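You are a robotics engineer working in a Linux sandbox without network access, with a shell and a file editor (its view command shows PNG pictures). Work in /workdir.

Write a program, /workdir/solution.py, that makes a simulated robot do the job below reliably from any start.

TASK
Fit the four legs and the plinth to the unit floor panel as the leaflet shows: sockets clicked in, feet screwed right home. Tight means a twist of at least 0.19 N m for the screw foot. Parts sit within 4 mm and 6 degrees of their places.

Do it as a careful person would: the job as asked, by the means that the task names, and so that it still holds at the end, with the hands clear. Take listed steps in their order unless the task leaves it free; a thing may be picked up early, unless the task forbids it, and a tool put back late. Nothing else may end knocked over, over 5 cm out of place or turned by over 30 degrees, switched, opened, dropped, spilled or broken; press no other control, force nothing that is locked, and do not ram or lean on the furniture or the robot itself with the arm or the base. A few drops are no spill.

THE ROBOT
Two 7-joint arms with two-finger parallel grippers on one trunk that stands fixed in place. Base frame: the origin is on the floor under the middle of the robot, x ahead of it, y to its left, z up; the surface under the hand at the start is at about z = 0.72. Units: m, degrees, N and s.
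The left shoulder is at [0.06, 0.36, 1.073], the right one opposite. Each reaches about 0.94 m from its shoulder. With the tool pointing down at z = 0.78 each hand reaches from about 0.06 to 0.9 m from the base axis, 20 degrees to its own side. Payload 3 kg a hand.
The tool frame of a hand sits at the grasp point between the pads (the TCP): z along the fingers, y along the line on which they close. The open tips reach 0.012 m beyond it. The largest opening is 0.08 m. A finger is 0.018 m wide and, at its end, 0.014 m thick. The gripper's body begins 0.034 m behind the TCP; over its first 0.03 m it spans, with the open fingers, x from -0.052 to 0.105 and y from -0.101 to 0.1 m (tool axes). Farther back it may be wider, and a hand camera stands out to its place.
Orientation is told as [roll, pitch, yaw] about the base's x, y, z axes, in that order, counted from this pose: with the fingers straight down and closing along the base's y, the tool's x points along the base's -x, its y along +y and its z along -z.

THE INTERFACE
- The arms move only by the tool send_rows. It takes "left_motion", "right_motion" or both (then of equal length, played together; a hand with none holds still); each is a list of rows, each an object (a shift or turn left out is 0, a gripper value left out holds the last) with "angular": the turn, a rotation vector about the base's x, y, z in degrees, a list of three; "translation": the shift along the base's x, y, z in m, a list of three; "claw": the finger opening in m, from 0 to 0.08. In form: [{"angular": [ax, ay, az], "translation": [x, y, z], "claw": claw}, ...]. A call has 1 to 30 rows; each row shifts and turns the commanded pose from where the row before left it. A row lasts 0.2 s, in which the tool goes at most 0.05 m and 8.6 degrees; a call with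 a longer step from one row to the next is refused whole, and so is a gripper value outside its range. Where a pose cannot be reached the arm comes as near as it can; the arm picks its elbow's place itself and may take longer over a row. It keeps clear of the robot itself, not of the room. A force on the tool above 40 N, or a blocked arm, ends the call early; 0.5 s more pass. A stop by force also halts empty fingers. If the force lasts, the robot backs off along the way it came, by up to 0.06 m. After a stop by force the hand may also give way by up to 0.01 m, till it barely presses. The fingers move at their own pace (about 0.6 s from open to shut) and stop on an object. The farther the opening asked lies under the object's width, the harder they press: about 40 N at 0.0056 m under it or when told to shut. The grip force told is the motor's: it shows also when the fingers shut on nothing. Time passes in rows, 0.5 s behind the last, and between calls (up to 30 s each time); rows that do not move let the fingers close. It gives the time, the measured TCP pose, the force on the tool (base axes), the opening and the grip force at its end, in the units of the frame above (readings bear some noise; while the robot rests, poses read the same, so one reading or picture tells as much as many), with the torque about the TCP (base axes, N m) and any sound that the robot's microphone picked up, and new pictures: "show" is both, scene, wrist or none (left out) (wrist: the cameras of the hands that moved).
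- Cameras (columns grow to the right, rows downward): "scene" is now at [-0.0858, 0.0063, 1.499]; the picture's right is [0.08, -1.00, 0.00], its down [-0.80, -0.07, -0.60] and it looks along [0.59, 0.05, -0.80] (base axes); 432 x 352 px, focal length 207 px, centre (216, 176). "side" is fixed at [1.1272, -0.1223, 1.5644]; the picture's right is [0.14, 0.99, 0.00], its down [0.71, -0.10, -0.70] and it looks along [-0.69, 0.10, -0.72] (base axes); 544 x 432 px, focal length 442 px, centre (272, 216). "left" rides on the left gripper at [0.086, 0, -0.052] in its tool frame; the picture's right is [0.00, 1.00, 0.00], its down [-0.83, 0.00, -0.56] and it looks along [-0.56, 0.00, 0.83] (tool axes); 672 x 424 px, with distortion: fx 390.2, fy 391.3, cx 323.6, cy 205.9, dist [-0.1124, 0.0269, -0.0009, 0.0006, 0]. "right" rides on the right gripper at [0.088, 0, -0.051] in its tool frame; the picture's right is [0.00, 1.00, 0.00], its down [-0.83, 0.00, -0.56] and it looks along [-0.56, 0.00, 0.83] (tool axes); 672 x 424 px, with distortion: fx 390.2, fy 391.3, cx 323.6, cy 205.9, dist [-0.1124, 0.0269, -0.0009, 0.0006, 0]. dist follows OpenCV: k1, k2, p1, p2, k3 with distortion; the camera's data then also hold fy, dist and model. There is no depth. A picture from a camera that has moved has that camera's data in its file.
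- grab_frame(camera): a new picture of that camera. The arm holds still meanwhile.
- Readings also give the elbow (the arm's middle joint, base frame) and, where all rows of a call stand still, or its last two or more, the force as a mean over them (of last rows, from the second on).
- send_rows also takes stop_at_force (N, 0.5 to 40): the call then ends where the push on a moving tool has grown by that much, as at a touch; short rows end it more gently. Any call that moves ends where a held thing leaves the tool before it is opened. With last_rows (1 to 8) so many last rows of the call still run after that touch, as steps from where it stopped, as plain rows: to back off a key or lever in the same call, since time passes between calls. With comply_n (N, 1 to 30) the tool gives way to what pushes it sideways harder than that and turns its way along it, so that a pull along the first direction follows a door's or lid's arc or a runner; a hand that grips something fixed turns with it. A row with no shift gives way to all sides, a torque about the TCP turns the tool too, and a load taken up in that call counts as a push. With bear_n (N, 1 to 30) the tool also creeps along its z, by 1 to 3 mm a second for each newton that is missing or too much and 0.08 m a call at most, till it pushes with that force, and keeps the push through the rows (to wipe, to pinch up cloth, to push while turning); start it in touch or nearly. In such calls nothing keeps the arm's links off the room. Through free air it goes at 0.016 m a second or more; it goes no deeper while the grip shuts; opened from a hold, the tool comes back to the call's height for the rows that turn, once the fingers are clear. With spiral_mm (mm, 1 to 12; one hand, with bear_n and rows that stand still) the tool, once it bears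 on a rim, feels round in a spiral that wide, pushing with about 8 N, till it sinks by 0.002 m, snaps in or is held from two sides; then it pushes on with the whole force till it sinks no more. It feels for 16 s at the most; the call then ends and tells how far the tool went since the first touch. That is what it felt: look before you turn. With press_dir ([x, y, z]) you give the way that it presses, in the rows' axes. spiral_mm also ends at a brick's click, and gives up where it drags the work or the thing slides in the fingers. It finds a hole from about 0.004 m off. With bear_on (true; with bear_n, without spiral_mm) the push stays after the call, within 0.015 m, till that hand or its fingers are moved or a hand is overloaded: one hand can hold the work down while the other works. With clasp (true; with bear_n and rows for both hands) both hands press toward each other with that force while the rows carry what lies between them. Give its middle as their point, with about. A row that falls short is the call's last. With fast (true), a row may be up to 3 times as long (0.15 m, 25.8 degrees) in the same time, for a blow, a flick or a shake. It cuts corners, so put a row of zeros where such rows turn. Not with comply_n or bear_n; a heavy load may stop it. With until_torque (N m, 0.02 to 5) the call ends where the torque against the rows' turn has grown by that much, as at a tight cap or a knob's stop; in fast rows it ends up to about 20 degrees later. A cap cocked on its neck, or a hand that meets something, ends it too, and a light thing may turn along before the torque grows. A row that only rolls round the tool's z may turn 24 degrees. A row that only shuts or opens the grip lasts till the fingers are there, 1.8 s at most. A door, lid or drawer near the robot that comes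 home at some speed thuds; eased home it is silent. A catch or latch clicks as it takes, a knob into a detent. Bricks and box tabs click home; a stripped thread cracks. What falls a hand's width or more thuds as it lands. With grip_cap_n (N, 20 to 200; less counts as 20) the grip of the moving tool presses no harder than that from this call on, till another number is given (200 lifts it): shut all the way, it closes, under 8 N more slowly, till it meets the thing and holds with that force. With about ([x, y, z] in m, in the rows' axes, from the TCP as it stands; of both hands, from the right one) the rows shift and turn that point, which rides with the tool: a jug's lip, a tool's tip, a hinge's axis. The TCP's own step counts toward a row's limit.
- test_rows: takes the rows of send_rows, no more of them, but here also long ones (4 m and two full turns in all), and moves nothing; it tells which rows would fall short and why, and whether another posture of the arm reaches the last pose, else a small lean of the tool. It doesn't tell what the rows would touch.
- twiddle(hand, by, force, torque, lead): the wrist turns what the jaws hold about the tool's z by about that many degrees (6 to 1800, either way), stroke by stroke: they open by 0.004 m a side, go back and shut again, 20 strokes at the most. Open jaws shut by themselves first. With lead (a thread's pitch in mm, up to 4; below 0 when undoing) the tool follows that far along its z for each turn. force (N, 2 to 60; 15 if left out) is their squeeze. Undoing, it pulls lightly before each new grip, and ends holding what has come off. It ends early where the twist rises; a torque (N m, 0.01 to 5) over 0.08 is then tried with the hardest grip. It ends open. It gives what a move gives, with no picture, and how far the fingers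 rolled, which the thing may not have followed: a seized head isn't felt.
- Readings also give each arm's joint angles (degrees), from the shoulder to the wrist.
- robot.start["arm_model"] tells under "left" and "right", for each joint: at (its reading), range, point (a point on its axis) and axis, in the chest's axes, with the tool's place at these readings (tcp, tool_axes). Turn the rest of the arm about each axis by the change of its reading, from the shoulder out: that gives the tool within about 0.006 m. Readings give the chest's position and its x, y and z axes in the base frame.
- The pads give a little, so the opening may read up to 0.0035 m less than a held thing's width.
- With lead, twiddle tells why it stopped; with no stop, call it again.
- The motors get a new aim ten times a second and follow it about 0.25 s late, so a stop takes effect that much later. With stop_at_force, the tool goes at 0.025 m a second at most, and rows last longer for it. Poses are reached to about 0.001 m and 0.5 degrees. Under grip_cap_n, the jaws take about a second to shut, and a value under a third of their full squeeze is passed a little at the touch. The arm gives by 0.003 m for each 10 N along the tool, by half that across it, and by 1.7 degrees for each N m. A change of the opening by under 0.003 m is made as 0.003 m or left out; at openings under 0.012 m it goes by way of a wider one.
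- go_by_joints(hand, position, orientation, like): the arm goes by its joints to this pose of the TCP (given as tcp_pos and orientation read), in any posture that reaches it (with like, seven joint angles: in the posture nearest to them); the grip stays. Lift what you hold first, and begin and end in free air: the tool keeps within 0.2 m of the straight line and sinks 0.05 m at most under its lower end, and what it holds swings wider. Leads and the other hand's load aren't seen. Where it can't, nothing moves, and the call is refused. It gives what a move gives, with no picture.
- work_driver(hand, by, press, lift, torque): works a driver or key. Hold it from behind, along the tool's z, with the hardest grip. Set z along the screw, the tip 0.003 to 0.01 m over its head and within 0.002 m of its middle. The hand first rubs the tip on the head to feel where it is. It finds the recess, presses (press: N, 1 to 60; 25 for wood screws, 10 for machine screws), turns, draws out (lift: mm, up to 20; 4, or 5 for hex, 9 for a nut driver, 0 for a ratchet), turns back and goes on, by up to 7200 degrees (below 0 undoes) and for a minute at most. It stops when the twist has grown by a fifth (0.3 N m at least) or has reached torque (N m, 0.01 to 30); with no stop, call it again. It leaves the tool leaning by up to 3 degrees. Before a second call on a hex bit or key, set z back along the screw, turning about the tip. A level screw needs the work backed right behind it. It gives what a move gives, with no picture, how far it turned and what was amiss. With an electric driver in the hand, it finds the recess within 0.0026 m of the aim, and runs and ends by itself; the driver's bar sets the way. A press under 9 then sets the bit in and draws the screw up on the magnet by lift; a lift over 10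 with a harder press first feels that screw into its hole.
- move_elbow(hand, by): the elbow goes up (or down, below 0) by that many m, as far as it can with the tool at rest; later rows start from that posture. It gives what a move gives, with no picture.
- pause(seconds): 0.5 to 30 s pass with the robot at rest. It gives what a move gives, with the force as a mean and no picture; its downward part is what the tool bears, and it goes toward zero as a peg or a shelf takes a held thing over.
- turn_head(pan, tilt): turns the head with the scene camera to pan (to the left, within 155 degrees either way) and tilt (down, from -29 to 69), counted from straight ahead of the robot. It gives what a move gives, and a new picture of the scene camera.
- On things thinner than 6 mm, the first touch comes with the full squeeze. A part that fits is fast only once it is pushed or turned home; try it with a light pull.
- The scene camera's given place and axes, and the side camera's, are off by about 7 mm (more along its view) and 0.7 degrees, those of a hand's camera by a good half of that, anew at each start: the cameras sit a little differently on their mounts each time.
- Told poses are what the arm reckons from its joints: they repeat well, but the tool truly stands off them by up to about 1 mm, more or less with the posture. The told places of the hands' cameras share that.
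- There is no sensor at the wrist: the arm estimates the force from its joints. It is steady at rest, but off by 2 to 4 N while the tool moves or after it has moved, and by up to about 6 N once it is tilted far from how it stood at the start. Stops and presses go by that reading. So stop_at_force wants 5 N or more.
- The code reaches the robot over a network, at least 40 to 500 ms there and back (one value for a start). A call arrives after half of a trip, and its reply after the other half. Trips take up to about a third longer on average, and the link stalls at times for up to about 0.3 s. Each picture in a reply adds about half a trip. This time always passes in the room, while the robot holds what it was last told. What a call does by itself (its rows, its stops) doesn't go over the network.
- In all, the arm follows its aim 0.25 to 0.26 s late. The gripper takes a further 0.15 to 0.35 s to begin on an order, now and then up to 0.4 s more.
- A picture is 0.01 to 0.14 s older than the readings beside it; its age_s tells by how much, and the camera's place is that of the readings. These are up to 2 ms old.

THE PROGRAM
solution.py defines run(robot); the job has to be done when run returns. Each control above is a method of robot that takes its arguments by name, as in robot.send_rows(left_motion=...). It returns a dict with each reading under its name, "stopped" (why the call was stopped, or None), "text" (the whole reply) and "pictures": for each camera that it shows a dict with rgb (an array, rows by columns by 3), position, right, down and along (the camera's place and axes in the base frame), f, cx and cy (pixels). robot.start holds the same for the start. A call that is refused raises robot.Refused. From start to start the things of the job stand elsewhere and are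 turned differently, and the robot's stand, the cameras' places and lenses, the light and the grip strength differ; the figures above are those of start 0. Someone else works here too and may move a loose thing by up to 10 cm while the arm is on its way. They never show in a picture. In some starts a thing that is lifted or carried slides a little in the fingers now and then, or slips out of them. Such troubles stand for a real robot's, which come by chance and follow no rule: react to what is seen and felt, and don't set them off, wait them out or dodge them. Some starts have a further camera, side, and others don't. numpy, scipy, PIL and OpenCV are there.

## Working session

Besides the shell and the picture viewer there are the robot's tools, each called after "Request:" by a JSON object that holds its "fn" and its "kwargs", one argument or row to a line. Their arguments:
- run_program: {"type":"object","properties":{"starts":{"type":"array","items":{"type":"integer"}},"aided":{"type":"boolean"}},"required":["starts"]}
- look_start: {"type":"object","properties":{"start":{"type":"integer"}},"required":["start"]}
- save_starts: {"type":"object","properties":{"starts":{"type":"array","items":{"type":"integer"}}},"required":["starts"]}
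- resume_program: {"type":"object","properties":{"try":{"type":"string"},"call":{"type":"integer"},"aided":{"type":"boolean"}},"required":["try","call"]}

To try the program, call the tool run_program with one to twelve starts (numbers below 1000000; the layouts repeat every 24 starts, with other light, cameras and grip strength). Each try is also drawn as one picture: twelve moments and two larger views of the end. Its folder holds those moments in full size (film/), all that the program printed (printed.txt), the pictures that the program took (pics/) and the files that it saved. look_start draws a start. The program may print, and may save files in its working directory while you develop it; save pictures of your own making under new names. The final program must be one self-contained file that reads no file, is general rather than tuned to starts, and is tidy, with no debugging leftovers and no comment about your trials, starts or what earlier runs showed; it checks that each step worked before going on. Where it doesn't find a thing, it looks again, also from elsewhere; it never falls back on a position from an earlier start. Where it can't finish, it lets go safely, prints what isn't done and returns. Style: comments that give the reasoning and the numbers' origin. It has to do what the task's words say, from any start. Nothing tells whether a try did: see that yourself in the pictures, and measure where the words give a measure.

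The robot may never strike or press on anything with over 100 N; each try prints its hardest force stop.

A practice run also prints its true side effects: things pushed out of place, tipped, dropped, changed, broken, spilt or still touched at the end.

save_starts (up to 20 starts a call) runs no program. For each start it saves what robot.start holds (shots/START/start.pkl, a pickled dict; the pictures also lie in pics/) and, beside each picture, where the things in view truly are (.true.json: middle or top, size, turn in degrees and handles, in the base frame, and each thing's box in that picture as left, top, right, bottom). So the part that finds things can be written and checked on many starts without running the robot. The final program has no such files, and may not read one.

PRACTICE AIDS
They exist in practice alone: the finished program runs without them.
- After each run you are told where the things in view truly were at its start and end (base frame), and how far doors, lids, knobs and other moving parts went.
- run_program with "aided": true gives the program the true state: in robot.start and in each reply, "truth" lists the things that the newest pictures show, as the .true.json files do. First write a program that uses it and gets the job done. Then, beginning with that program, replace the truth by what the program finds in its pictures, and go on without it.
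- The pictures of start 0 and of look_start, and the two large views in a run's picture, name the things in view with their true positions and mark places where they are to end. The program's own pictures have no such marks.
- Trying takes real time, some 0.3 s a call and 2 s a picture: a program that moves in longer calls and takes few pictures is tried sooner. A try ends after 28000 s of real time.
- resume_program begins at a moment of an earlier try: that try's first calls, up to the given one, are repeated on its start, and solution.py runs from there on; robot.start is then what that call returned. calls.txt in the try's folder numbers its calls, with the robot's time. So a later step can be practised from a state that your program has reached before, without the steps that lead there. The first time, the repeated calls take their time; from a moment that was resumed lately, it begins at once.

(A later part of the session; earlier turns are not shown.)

View /workdir/tmp/a.png

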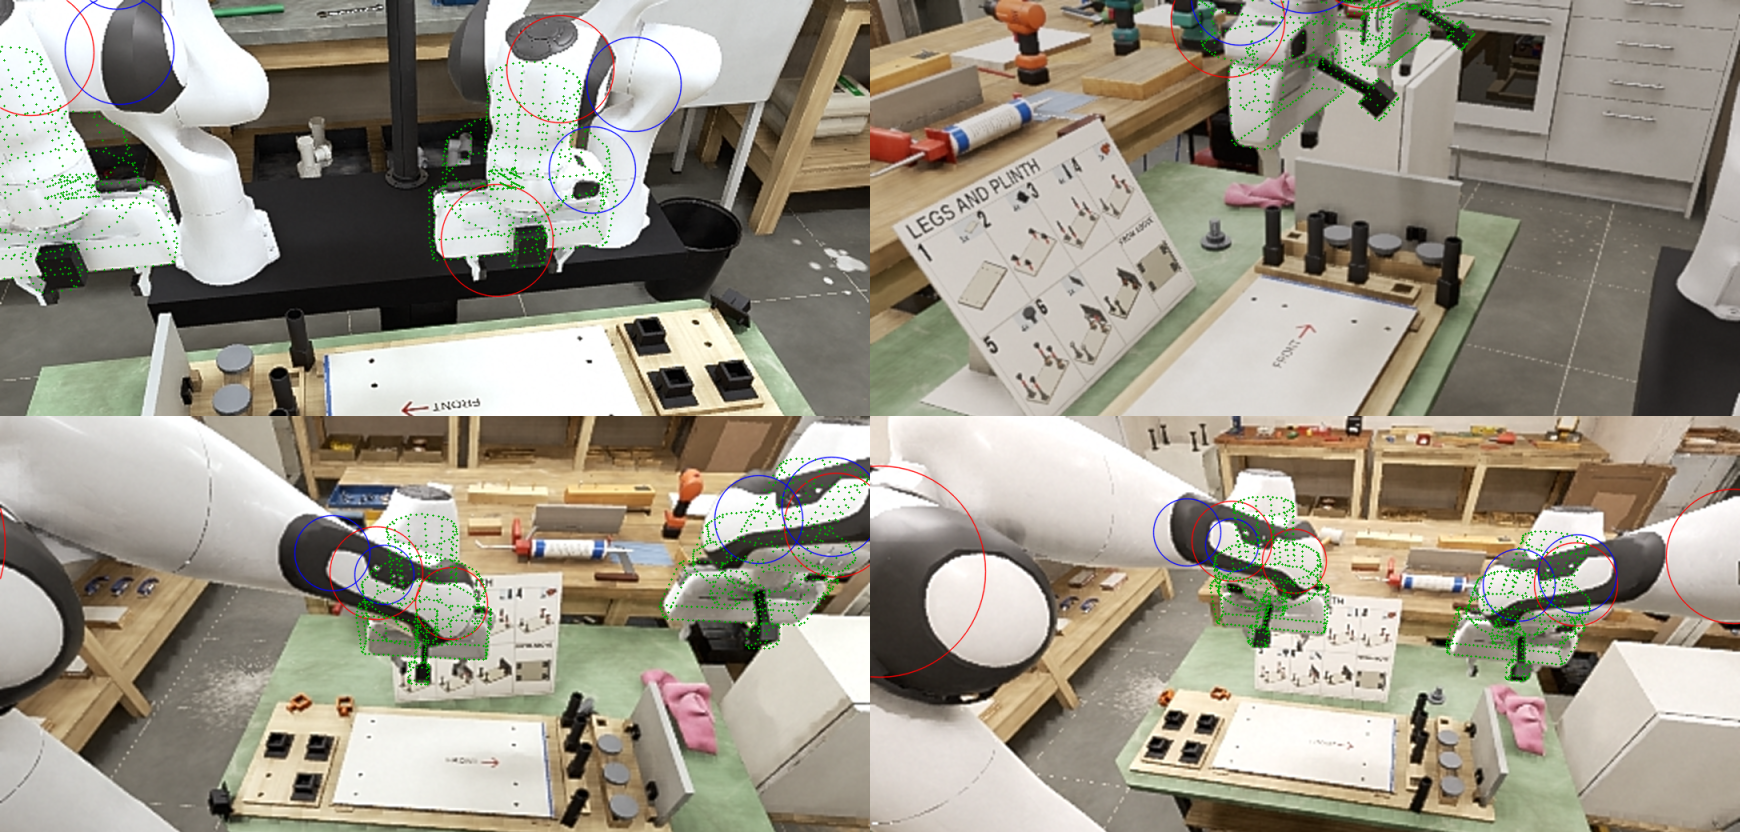

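```bash
cd /workdir; ls; ls dev tmp; wc -l dev/*.py
```

```text
dev
pics
runs
shots
solution.py
start0
tmp
dev:
build.sh
exp2.py
exp3.py
exp4.py
explib.py
lib.py
p0_head.py
p1_solids.py
p2_view.py
p3_models.py
p4a_seeing.py
p4b_bench.py
p5_kin.py
p6_arm.py
p7_plan.py
tail_data.py

tmp:
a.png
b.png
cal0.py
cal007.pkl
d1.py
d2.py
d3.py
d4.py
d5.py
dims.py
gam.py
k1.py
ls.py
ls2.py
mont.py
o1.txt
o2.txt
q1.py
scene0.pkl
scene11.pkl
scene12.pkl
scene13.pkl
scene16.pkl
scene2.pkl
scene3.pkl
scene4.pkl
scene5.pkl
scene7.pkl
scene8.pkl
scene9.pkl
t1.py
t2.py
t3.py
t4.py
t5.py
t6.py
t7.py
t8.py
t9.py
truth.py
   37 dev/exp2.py
   32 dev/exp3.py
   13 dev/exp4.py
   38 dev/explib.py
   46 dev/lib.py
  100 dev/p0_head.py
  182 dev/p1_solids.py
   60 dev/p2_view.py
  134 dev/p3_models.py
  255 dev/p4a_seeing.py
   89 dev/p4b_bench.py
   88 dev/p5_kin.py
  169 dev/p6_arm.py
  196 dev/p7_plan.py
   30 dev/tail_data.py
 1469 total
```

```bash
cd /workdir; cat dev/p0_head.py dev/p1_solids.py dev/p2_view.py dev/p3_models.py
```

```text
"""Fit four legs and a plinth to a unit floor panel, in the leaflet's order.

The leaflet's steps: sockets into the panel's hole pairs, tubes into the
sockets, clips over the two front tubes, feet into the tubes, plinth down onto
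the clips.

Every part is a small solid model.  The hand cameras are first calibrated on
the panel's holes; then parts are found, and measured again once in the hand,
by fitting their models to the pictures.  Grips are chosen by a search that
checks reach and clearance.  A part that lies the wrong way up, or out of reach
of the hand that has to fit it, is set down better or passed from hand to hand.

Lengths are in metres (models are written in mm), angles in degrees, and poses
are 4 x 4 matrices.
"""
import collections
import functools
import itertools

import cv2
import numpy as np
from scipy import ndimage
from scipy.optimize import least_squares
from scipy.spatial import cKDTree
from scipy.spatial.transform import Rotation

MM = 0.001
HANDS = ("left", "right")
X, Y, Z = np.eye(3)


class Setback(Exception):
    """A step did not come out as planned; the caller may look again and retry."""


# ------------------------------------------------------------------ poses

def shift(x=0.0, y=0.0, z=0.0):
    pose = np.eye(4)
    pose[:3, 3] = x, y, z
    return pose


def turn(axis, degrees=1.0):
    """A turn about the origin; with degrees left out, axis is a rotation vector."""
    pose = np.eye(4)
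    pose[:3, :3] = Rotation.from_rotvec(np.multiply(axis, degrees), degrees=True).as_matrix()
    return pose


def inverse(pose):
    back = np.eye(4)
    back[:3, :3] = pose[:3, :3].T
    back[:3, 3] = -pose[:3, 3] @ pose[:3, :3]
    return back


def carry(pose, points):
    return np.asarray(points) @ pose[:3, :3].T + pose[:3, 3]


def at(point, pose):
    """The pose with its origin moved to the point."""
    moved = pose.copy()
    moved[:3, 3] = point
    return moved


def twist(poses, steps, centre):
    """Poses shifted by steps[:3] and turned by steps[3:] (radians) about centre, a point of their own frame."""
    moved = poses.copy()
    moved[..., :3, :3] = Rotation.from_rotvec(steps[..., 3:]).as_matrix() @ poses[..., :3, :3]
    moved[..., :3, 3] += steps[..., :3] + (poses[..., :3, :3] - moved[..., :3, :3]) @ centre
    return moved


def turn_between(a, b):
    """The rotation vector, in degrees, that takes pose a's axes to pose b's."""
    return Rotation.from_matrix(b[:3, :3] @ a[:3, :3].T).as_rotvec(degrees=True)


def gap(a, b):
    """How far two poses are apart: (metres, degrees)."""
    cosine = (np.sum(a[:3, :3] * b[:3, :3]) - 1) / 2
    return np.linalg.norm(a[:3, 3] - b[:3, 3]), np.degrees(np.arccos(np.clip(cosine, -1, 1)))


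def unit(vectors):
    return vectors / np.maximum(np.linalg.norm(vectors, axis=-1, keepdims=True), 1e-12)


def angle(a, b):
    return np.degrees(np.arccos(np.clip(unit(a) @ unit(b), -1, 1)))


def tool_axes(roll=0.0, pitch=0.0, yaw=0.0):
    """The tool's axes for the robot's roll, pitch and yaw (all 0: fingers down)."""
    return turn(Z, yaw) @ turn(Y, pitch) @ turn(X, roll) @ np.diag([-1.0, 1.0, -1.0, 1.0])


# ----------------------------------------------------------------- solids

class Solid:
    """A convex solid between two matching outlines, which are given in mm."""

    def __init__(self, lower, upper):
        self.lower, self.upper = np.array(lower) * MM, np.array(upper) * MM
        self.corners = np.vstack([self.lower, self.upper])
        self.centre = self.corners.mean(0)
        self.radius = np.linalg.norm(self.corners - self.centre, axis=1).max()
        sides = np.cross(np.roll(self.lower, -1, 0) - self.lower, self.upper - self.lower)
        ends = [np.cross(o[1] - o[0], o[2] - o[0]) for o in (self.lower, self.upper)]
        normals = unit(np.vstack([sides, ends]))
        on_face = np.vstack([self.lower, self.lower[0], self.upper[0]])
        self.normals = normals * np.sign(np.sum(normals * (on_face - self.centre), 1))[:, None]
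        self.offsets = np.sum(self.normals * on_face, 1)

    def distance(self, points):
        """A lower bound of each point's distance from the solid; negative inside."""
        return (points @ self.normals.T - self.offsets).max(-1)

    def hides(self, points, eye):
        """Whether the solid stands between each point and the eye."""
        height = points @ self.normals.T - self.offsets
        rate = (eye - points) @ self.normals.T
        crossing = -height / np.where(np.abs(rate) < 1e-12, 1e-12, rate)
        enters = np.where(rate < 0, crossing, 0).max(1)
        leaves = np.where(rate >= 0, crossing, 1).min(1)
        return (leaves - enters) * np.linalg.norm(eye - points, axis=1) > 0.3 * MM

    def edges(self):
        """Each edge as (start, end, one face's normal, the other's)."""
        count = len(self.lower)
        for i in range(count):
            j = (i + 1) % count
            yield self.lower[i], self.lower[j], self.normals[i], self.normals[-2]
            yield self.upper[i], self.upper[j], self.normals[i], self.normals[-1]
            yield self.lower[j], self.upper[j], self.normals[i], self.normals[j]


def box(x0, x1, y0, y1, z0, z1):
    outline = [(x0, y0), (x1, y0), (x1, y1), (x0, y1)]
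    return Solid([(x, y, z0) for x, y in outline], [(x, y, z1) for x, y in outline])


def circle(radius, z, x=0.0, y=0.0, sides=24):
    around = np.arange(sides) * 2 * np.pi / sides
    return np.c_[x + radius * np.cos(around), y + radius * np.sin(around), np.full(sides, z)]


def cylinder(radius, z0, z1, x=0.0, y=0.0, sides=24):
    return Solid(circle(radius, z0, x, y, sides), circle(radius, z1, x, y, sides))


def collar(outer, inner, z0, z1):
    """A square ring as four walls; outer and inner are half widths."""
    return [box(-outer, outer, inner, outer, z0, z1), box(-outer, outer, -outer, -inner, z0, z1),
            box(inner, outer, -outer, outer, z0, z1), box(-outer, -inner, -outer, outer, z0, z1)]


def plate(outline, axis, low, high):
    """An outline, drawn in the two other axes, drawn out along the given one."""
    return Solid(np.insert(np.array(outline, float), axis, low, 1),
                 np.insert(np.array(outline, float), axis, high, 1))


class Shape:
    """A union of solids, with points along its edges for fitting to pictures.

    bores are (radius, z, x, y) of round holes that open upward: only their rims are modelled.
    """

    def __init__(self, solids, bores=(), spacing=2.5 * MM):
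        self.solids = solids
        self.corners = np.vstack([solid.corners for solid in solids])
        self.low, self.high = self.corners.min(0), self.corners.max(0)
        self.centre = (self.low + self.high) / 2
        self.radius = np.linalg.norm(self.corners - self.centre, axis=1).max()
        rows = []
        for start, end, one, other in itertools.chain(*(solid.edges() for solid in solids)):
            count = max(1, round(np.linalg.norm(end - start) / spacing))
            rows += [(start + (end - start) * (k + 0.5) / count, unit(end - start), one, other)
                     for k in range(count)]
        rows = np.array(rows)
        rows = rows[self._on_true_edge(rows)]
        # The facets that stand for a round face (under 40 degrees) show only as its outline.
        sharp = np.sum(rows[:, 2] * rows[:, 3], 1) < np.cos(np.radians(40))
        rims = [(point * MM, np.cross(Z, unit(point - (x, y, z))), Z, Z)
                for radius, z, x, y in bores for point in circle(radius, z, x, y)]
        rows = np.concatenate([rows, np.reshape(rims, (-1, 4, 3))])
        self.points, self.tangents, self.one, self.other = rows.transpose(1, 0, 2)
        self.sharp = np.r_[sharp, np.ones(len(rims), bool)]

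    def _on_true_edge(self, rows):
        """Drops seams between solids: around those, half or all of a small circle is filled."""
        around = np.radians(np.arange(3.75, 360, 7.5))[:, None, None]
        probes = rows[:, 0] + 0.2 * MM * (np.cos(around) * rows[:, 2]
                                          + np.sin(around) * np.cross(rows[:, 1], rows[:, 2]))
        filled = (self.distance(probes) < 0).mean(0)
        return (filled != 0.5) & (filled < 1)

    def distance(self, points):
        return np.min([solid.distance(points) for solid in self.solids], 0)

    def hides(self, points, eye):
        hidden = np.zeros(len(points), bool)
        for solid in self.solids:
            hidden |= solid.hides(points, eye)
        return hidden

    def facing(self, eye):
        """Of each edge point, how many of its two faces are turned toward the eye."""
        sight = eye - self.points
        return (np.sum(sight * self.one, 1) > 0).astype(int) + (np.sum(sight * self.other, 1) > 0)

    def filling(self):
        """Points spread through the shape, a millimetre or more under its skin."""
        points = np.random.default_rng(0).uniform(self.low, self.high, (3000, 3))
        return points[self.distance(points) < -MM][:120]

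    def outlines(self):
        """For each of the DIRECTIONS, 48 points spread along the silhouette, and the way outward there."""
        points, outward = [], []
        for direction in DIRECTIONS:
            eye = self.centre + 8 * self.radius * direction
            rim = np.flatnonzero(self.facing(eye) == 1)
            across = np.cross(self.tangents[rim], direction)
            across *= np.sign(np.sum(across * (self.one + self.other)[rim], 1))[:, None]
            beside = self.points[rim] + 0.7 * MM * unit(across)
            length = np.cumsum(np.linalg.norm(across, axis=1) * ~self.hides(2 * beside - eye, eye))
            chosen = np.searchsorted(length, (np.arange(48) + 0.5) / 48 * length[-1])
            points.append(self.points[rim[chosen]])
            outward.append(unit(across[chosen]))
        return np.array(points), np.array(outward)


def spiral_directions(count):
    """Directions spread evenly over the sphere, each a golden angle on from the last."""
    z = np.linspace(-1, 1, 2 * count + 1)[1::2]
    around = np.arange(count) * np.pi * (3 - np.sqrt(5))
    return np.c_[np.sqrt(1 - z * z) * np.cos(around), np.sqrt(1 - z * z) * np.sin(around), z]


DIRECTIONS = spiral_directions(300)
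AMPLE = 30 * MM     # gaps wider than this need not be measured


class Body:
    """A shape at a pose."""

    def __init__(self, shape, pose):
        self.shape, self.pose = shape, pose

    @property
    def centre(self):
        return carry(self.pose, self.shape.centre)

    def distance(self, points, limit=AMPLE):
        """A lower bound of the nearest point's distance, up to the limit."""
        local = carry(inverse(self.pose), points)
        near = local[np.all((local > self.shape.low - limit) & (local < self.shape.high + limit), 1)]
        return min(limit, self.shape.distance(near).min()) if len(near) else limit

    def clearance(self, other):
        """The gap to another body: from this one's edges to its faces, and from its corners to this one's."""
        if np.linalg.norm(self.centre - other.centre) > self.shape.radius + other.shape.radius + AMPLE:
            return AMPLE
        return min(other.distance(carry(self.pose, self.shape.points)),
                   self.distance(carry(other.pose, other.shape.corners)))

    def hides(self, points, eye):
        hidden = np.zeros(len(points), bool)
        aside = np.linalg.norm(np.cross(unit(points - eye), self.centre - eye), axis=1)
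        near = aside < self.shape.radius
        if near.any():
            back = inverse(self.pose)
            hidden[near] = self.shape.hides(carry(back, points[near]), carry(back, eye))
        return hidden


# --------------------------------------------------------------- pictures

class View:
    """One picture with its camera.  mount is the calibrated correction of the told pose."""

    def __init__(self, picture, mount=np.eye(4)):
        self.rgb = np.ascontiguousarray(picture["rgb"])
        self.height, self.width = self.rgb.shape[:2]
        self.focal = np.array([picture["f"], picture.get("fy", picture["f"])])
        self.middle = np.array([picture["cx"], picture["cy"]])
        self.lens = np.array(picture.get("dist", np.zeros(5)), float)
        self.told = shift(*picture["position"])
        axes = np.transpose([picture["right"], picture["down"], picture["along"]])
        self.told[:3, :3] = Rotation.from_matrix(axes).as_matrix()
        self.pose = self.told @ mount
        self.colours = self.rgb.astype(np.float32)
        self.fingers = None     # of a hand's camera: the fingers in front of it
        self.likenesses = {}

    @property
    def eye(self):
        return self.pose[:3, 3]

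    def project(self, points, pose=None):
        """Pixels of points in the base frame; points off to the side land off the picture."""
        pose = self.pose if pose is None else pose
        local = (points - pose[:3, 3]) @ pose[:3, :3]
        flat = np.clip(local[..., :2] / np.maximum(local[..., 2:], 1e-3), -1.6, 1.6)
        x, y = flat[..., 0], flat[..., 1]
        k1, k2, p1, p2, k3 = self.lens
        r2 = x * x + y * y
        gain = 1 + r2 * (k1 + r2 * (k2 + r2 * k3))
        bent = np.stack([x * gain + 2 * p1 * x * y + p2 * (r2 + 2 * x * x),
                         y * gain + 2 * p2 * x * y + p1 * (r2 + 2 * y * y)], -1)
        return bent * self.focal + self.middle

    def on_plane(self, pixels, z):
        """Where the pixels' rays meet the level plane at height z."""
        bent = (np.reshape(pixels, (-1, 1, 2)) - self.middle) / self.focal
        flat = cv2.undistortPoints(bent, np.eye(3), self.lens).reshape(-1, 2)
        rays = np.c_[flat, np.ones(len(flat))] @ self.pose[:3, :3].T
        return self.eye + rays * ((z - self.eye[2]) / rays[:, 2])[:, None]

    def shows(self, pixels, border=2):
        return np.all((pixels >= border) & (pixels <= (self.width - 1 - border, self.height - 1 - border)), -1)

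    def draw(self, body):
        """The body's silhouette as a mask."""
        mask = np.zeros((self.height, self.width), np.uint8)
        for solid in body.shape.solids:
            pixels = np.round(self.project(carry(body.pose, solid.corners)) * 16).astype(np.int32)
            cv2.fillConvexPoly(mask, cv2.convexHull(pixels), 1, shift=4)
        return mask


def sample(image, pixels):
    """The image's values at sub-pixel places, given as an array of rows by columns by 2."""
    return cv2.remap(image, pixels.astype(np.float32), None, cv2.INTER_LINEAR, borderMode=cv2.BORDER_REPLICATE)


# ----------------------------------------------------------------- models
# All figures are mm, measured on the parts themselves.  A part's frame has z
# up as it is fitted, and its origin under its middle.  The bench frame is the
# panel's: origin in the middle of its top, the front (blue) edge toward -y.

def socket_shape():
    solids = [box(-37.7, 37.7, -27.7, 27.7, 12.5, 16.7)] + collar(19.9, 14.5, 16.7, 41)
    for side in (-1, 1):
        solids.append(cylinder(4.4, 0.5, 12.5, x=26 * side, sides=12))
        solids.append(plate([(19.9 * side, 16.7), (27.4 * side, 16.7), (19.9 * side, 31)], 0, -1.5, 1.5))
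    return Shape(solids)


def plinth_shape():
    """The board, with a slotted channel on its +y face for each clip's tab."""
    solids = [box(-148, 148, -8, 8, 0, 138)]
    for x in (-82, 82):
        solids.append(box(x - 17.2, x + 17.2, 8, 11.2, 29, 52))
        for side in (-1, 1):
            solids.append(box(x + 13.8 * side, x + 17.2 * side, 8, 19, 29, 52))
            solids.append(box(x + 5.9 * side, x + 17.2 * side, 16.2, 19, 29, 52))
    return Shape(solids, spacing=4 * MM)


SHAPES = {
    "socket": socket_shape(),
    "tube": Shape([box(-13.8, 13.8, -13.8, 13.8, 0, 45), cylinder(13.5, 45, 112)], [(10.6, 112, 0, 0)]),
    "clip": Shape(collar(18.8, 14.4, 0, 20) + [box(18.8, 35, -4.4, 4.4, 1.3, 18.7),
                                               box(35, 37.7, -12.7, 12.7, 1.2, 18.8)]),
    "foot": Shape([cylinder(8.9, 0.6, 28), cylinder(16.5, 28, 39.4), cylinder(27.7, 39.4, 50, sides=32)]),
    "plinth": plinth_shape(),
    # The leaflet leans on a stand; the origin is the middle of its lower edge.
    "leaflet": Shape([plate([(0, 0), (193, 0), (145, 265), (140, 265)], 1, -210, 210)], spacing=8 * MM),
}
# Turns of a part about its own frame after which it looks and fits the same.
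SYMMETRIES = {
    "socket": [turn(Z, a) for a in (0, 180)],
    "tube": [turn(Z, a) for a in range(0, 360, 90)],
    "clip": [np.eye(4), shift(z=20 * MM) @ turn(X, 180)],
    "foot": [turn(Z, a) for a in range(0, 360, 30)],
    "plinth": [np.eye(4)],
}
COUNTS = {"socket": 4, "tube": 4, "clip": 2, "foot": 4, "plinth": 1}

# The legs, far ones first so that the arms never reach over finished work; the front pair leads.
LEGS = [shift(x * MM, y * MM) for y in (-155, 185) for x in (82, -82)]
HOLES = np.vstack([carry(leg, [(-26 * MM, 0, 0), (26 * MM, 0, 0)]) for leg in LEGS])
# Where the parts belong.  A socket's flange lies on the panel, a tube stands on the flange,
# a clip lies on the socket's collar, a foot's hub on the tube, and the plinth on the panel.
PLACES = {
    "socket": [leg @ shift(z=-12 * MM) for leg in LEGS],
    "tube": [leg @ shift(z=5 * MM) for leg in LEGS],
    "clip": [leg @ shift(z=29 * MM) @ turn(Z, -90) for leg in LEGS[:2]],
    "foot": [leg @ shift(z=89 * MM) for leg in LEGS],
    "plinth": [shift(y=-205.2 * MM)],
}
# The slots of the racks beside the panel: the first places to look.
SLOTS = {
    "socket": [shift(x * MM, y * MM, -16 * MM) for x in (-95, 15) for y in (295, 390)],
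    "tube": [shift(x * MM, -285 * MM, -18 * MM) for x in (-90, -15, 60, 135)],
    "clip": [],
    "foot": [shift(x * MM, -362 * MM, -16 * MM) for x in (-115, -33, 49, 131)],
    "plinth": [shift(15 * MM, -444.5 * MM, -18 * MM)],
}
PANEL_TOP = 0.753   # the table's 0.72 m, the jig's board and the panel; the calibration refines it
TABLE = -33 * MM    # the table top in the bench frame


def jig_shape():
    """The table, the board with its three racks, the panel, and the stops of panel and plinth."""
    solids = [box(-215, 900, -800, 512, -70, -33), box(-165, 175, -470, 450, -33, -18),
              box(-132, 132, -230, 230, -18, 0), box(-140, 60, 260, 425, -18, -4),
              box(-113, 158, -308, -262, -18, -6), box(-137, 155, -382, -342, -18, 12)]
    for sx, sy in itertools.product((-1, 1), repeat=2):
        solids += [box(132 * sx, 145 * sx, 186 * sy, 227 * sy, -18, -9),
                   box(100 * sx, 132 * sx, 230 * sy, 243 * sy, -18, -9),
                   box(15 + 110 * sx, 15 + 133 * sx, -444 + 9 * sy, -444 + 23 * sy, -18, 2)]
    return Shape(solids, spacing=0.1)


JIG = jig_shape()


@functools.cache
def finger_shape(opening):
    """Both fingers in the tool frame, this many mm apart: the pad, and the shank that bends outward."""
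    solids = []
    for side in (-1, 1):
        for outline in ([(0, -8), (14, -8), (14, 12), (0, 12)], [(5, -8), (14, -8), (26, -25), (12, -25)],
                        [(8, -25), (27, -25), (27, -35), (8, -35)]):
            solids.append(plate([(side * (opening / 2 + y), z) for y, z in outline], 0, -9, 9))
    return Shape(solids, spacing=5 * MM)


def fingers(pose, opening):
    return Body(finger_shape(round(opening / MM)), pose)


# The rest of the hand in the tool frame: body, counterweight, camera, its stalk, and the last link,
# whose bulge is counted on all sides.
HAND = Shape([box(-19, 19, -102, 102, -107, -34), box(-52, -19, -17, 17, -78, -40),
              plate([(98, -45), (76, -59), (88, -79), (110, -63)], 1, -14, 14),
              plate([(19, -96), (84, -64), (88, -74), (19, -106)], 1, -7, 7),
              cylinder(46, -230, -100, sides=12), cylinder(90, -150, -108, sides=12)], spacing=8 * MM)
FOREARM_RADIUS = 0.075


class Part(Body):
    def __init__(self, kind, pose):
        super().__init__(SHAPES[kind], pose)
        self.kind = kind
        self.fitted = False
        self.views = []     # the pictures that show it where it lies now


class Scene:
    """What the program knows of the bench."""

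    def __init__(self):
        self.bench = None
        self.fixtures = []
        self.parts = []
        self.arms = []

    def bodies(self, but=()):
        return [body for body in self.fixtures + self.parts if body not in but]

    def loose(self, kind):
        return [part for part in self.parts if part.kind == kind and not part.fitted]

    def missing(self, kind):
        return COUNTS[kind] - sum(part.kind == kind for part in self.parts)
```

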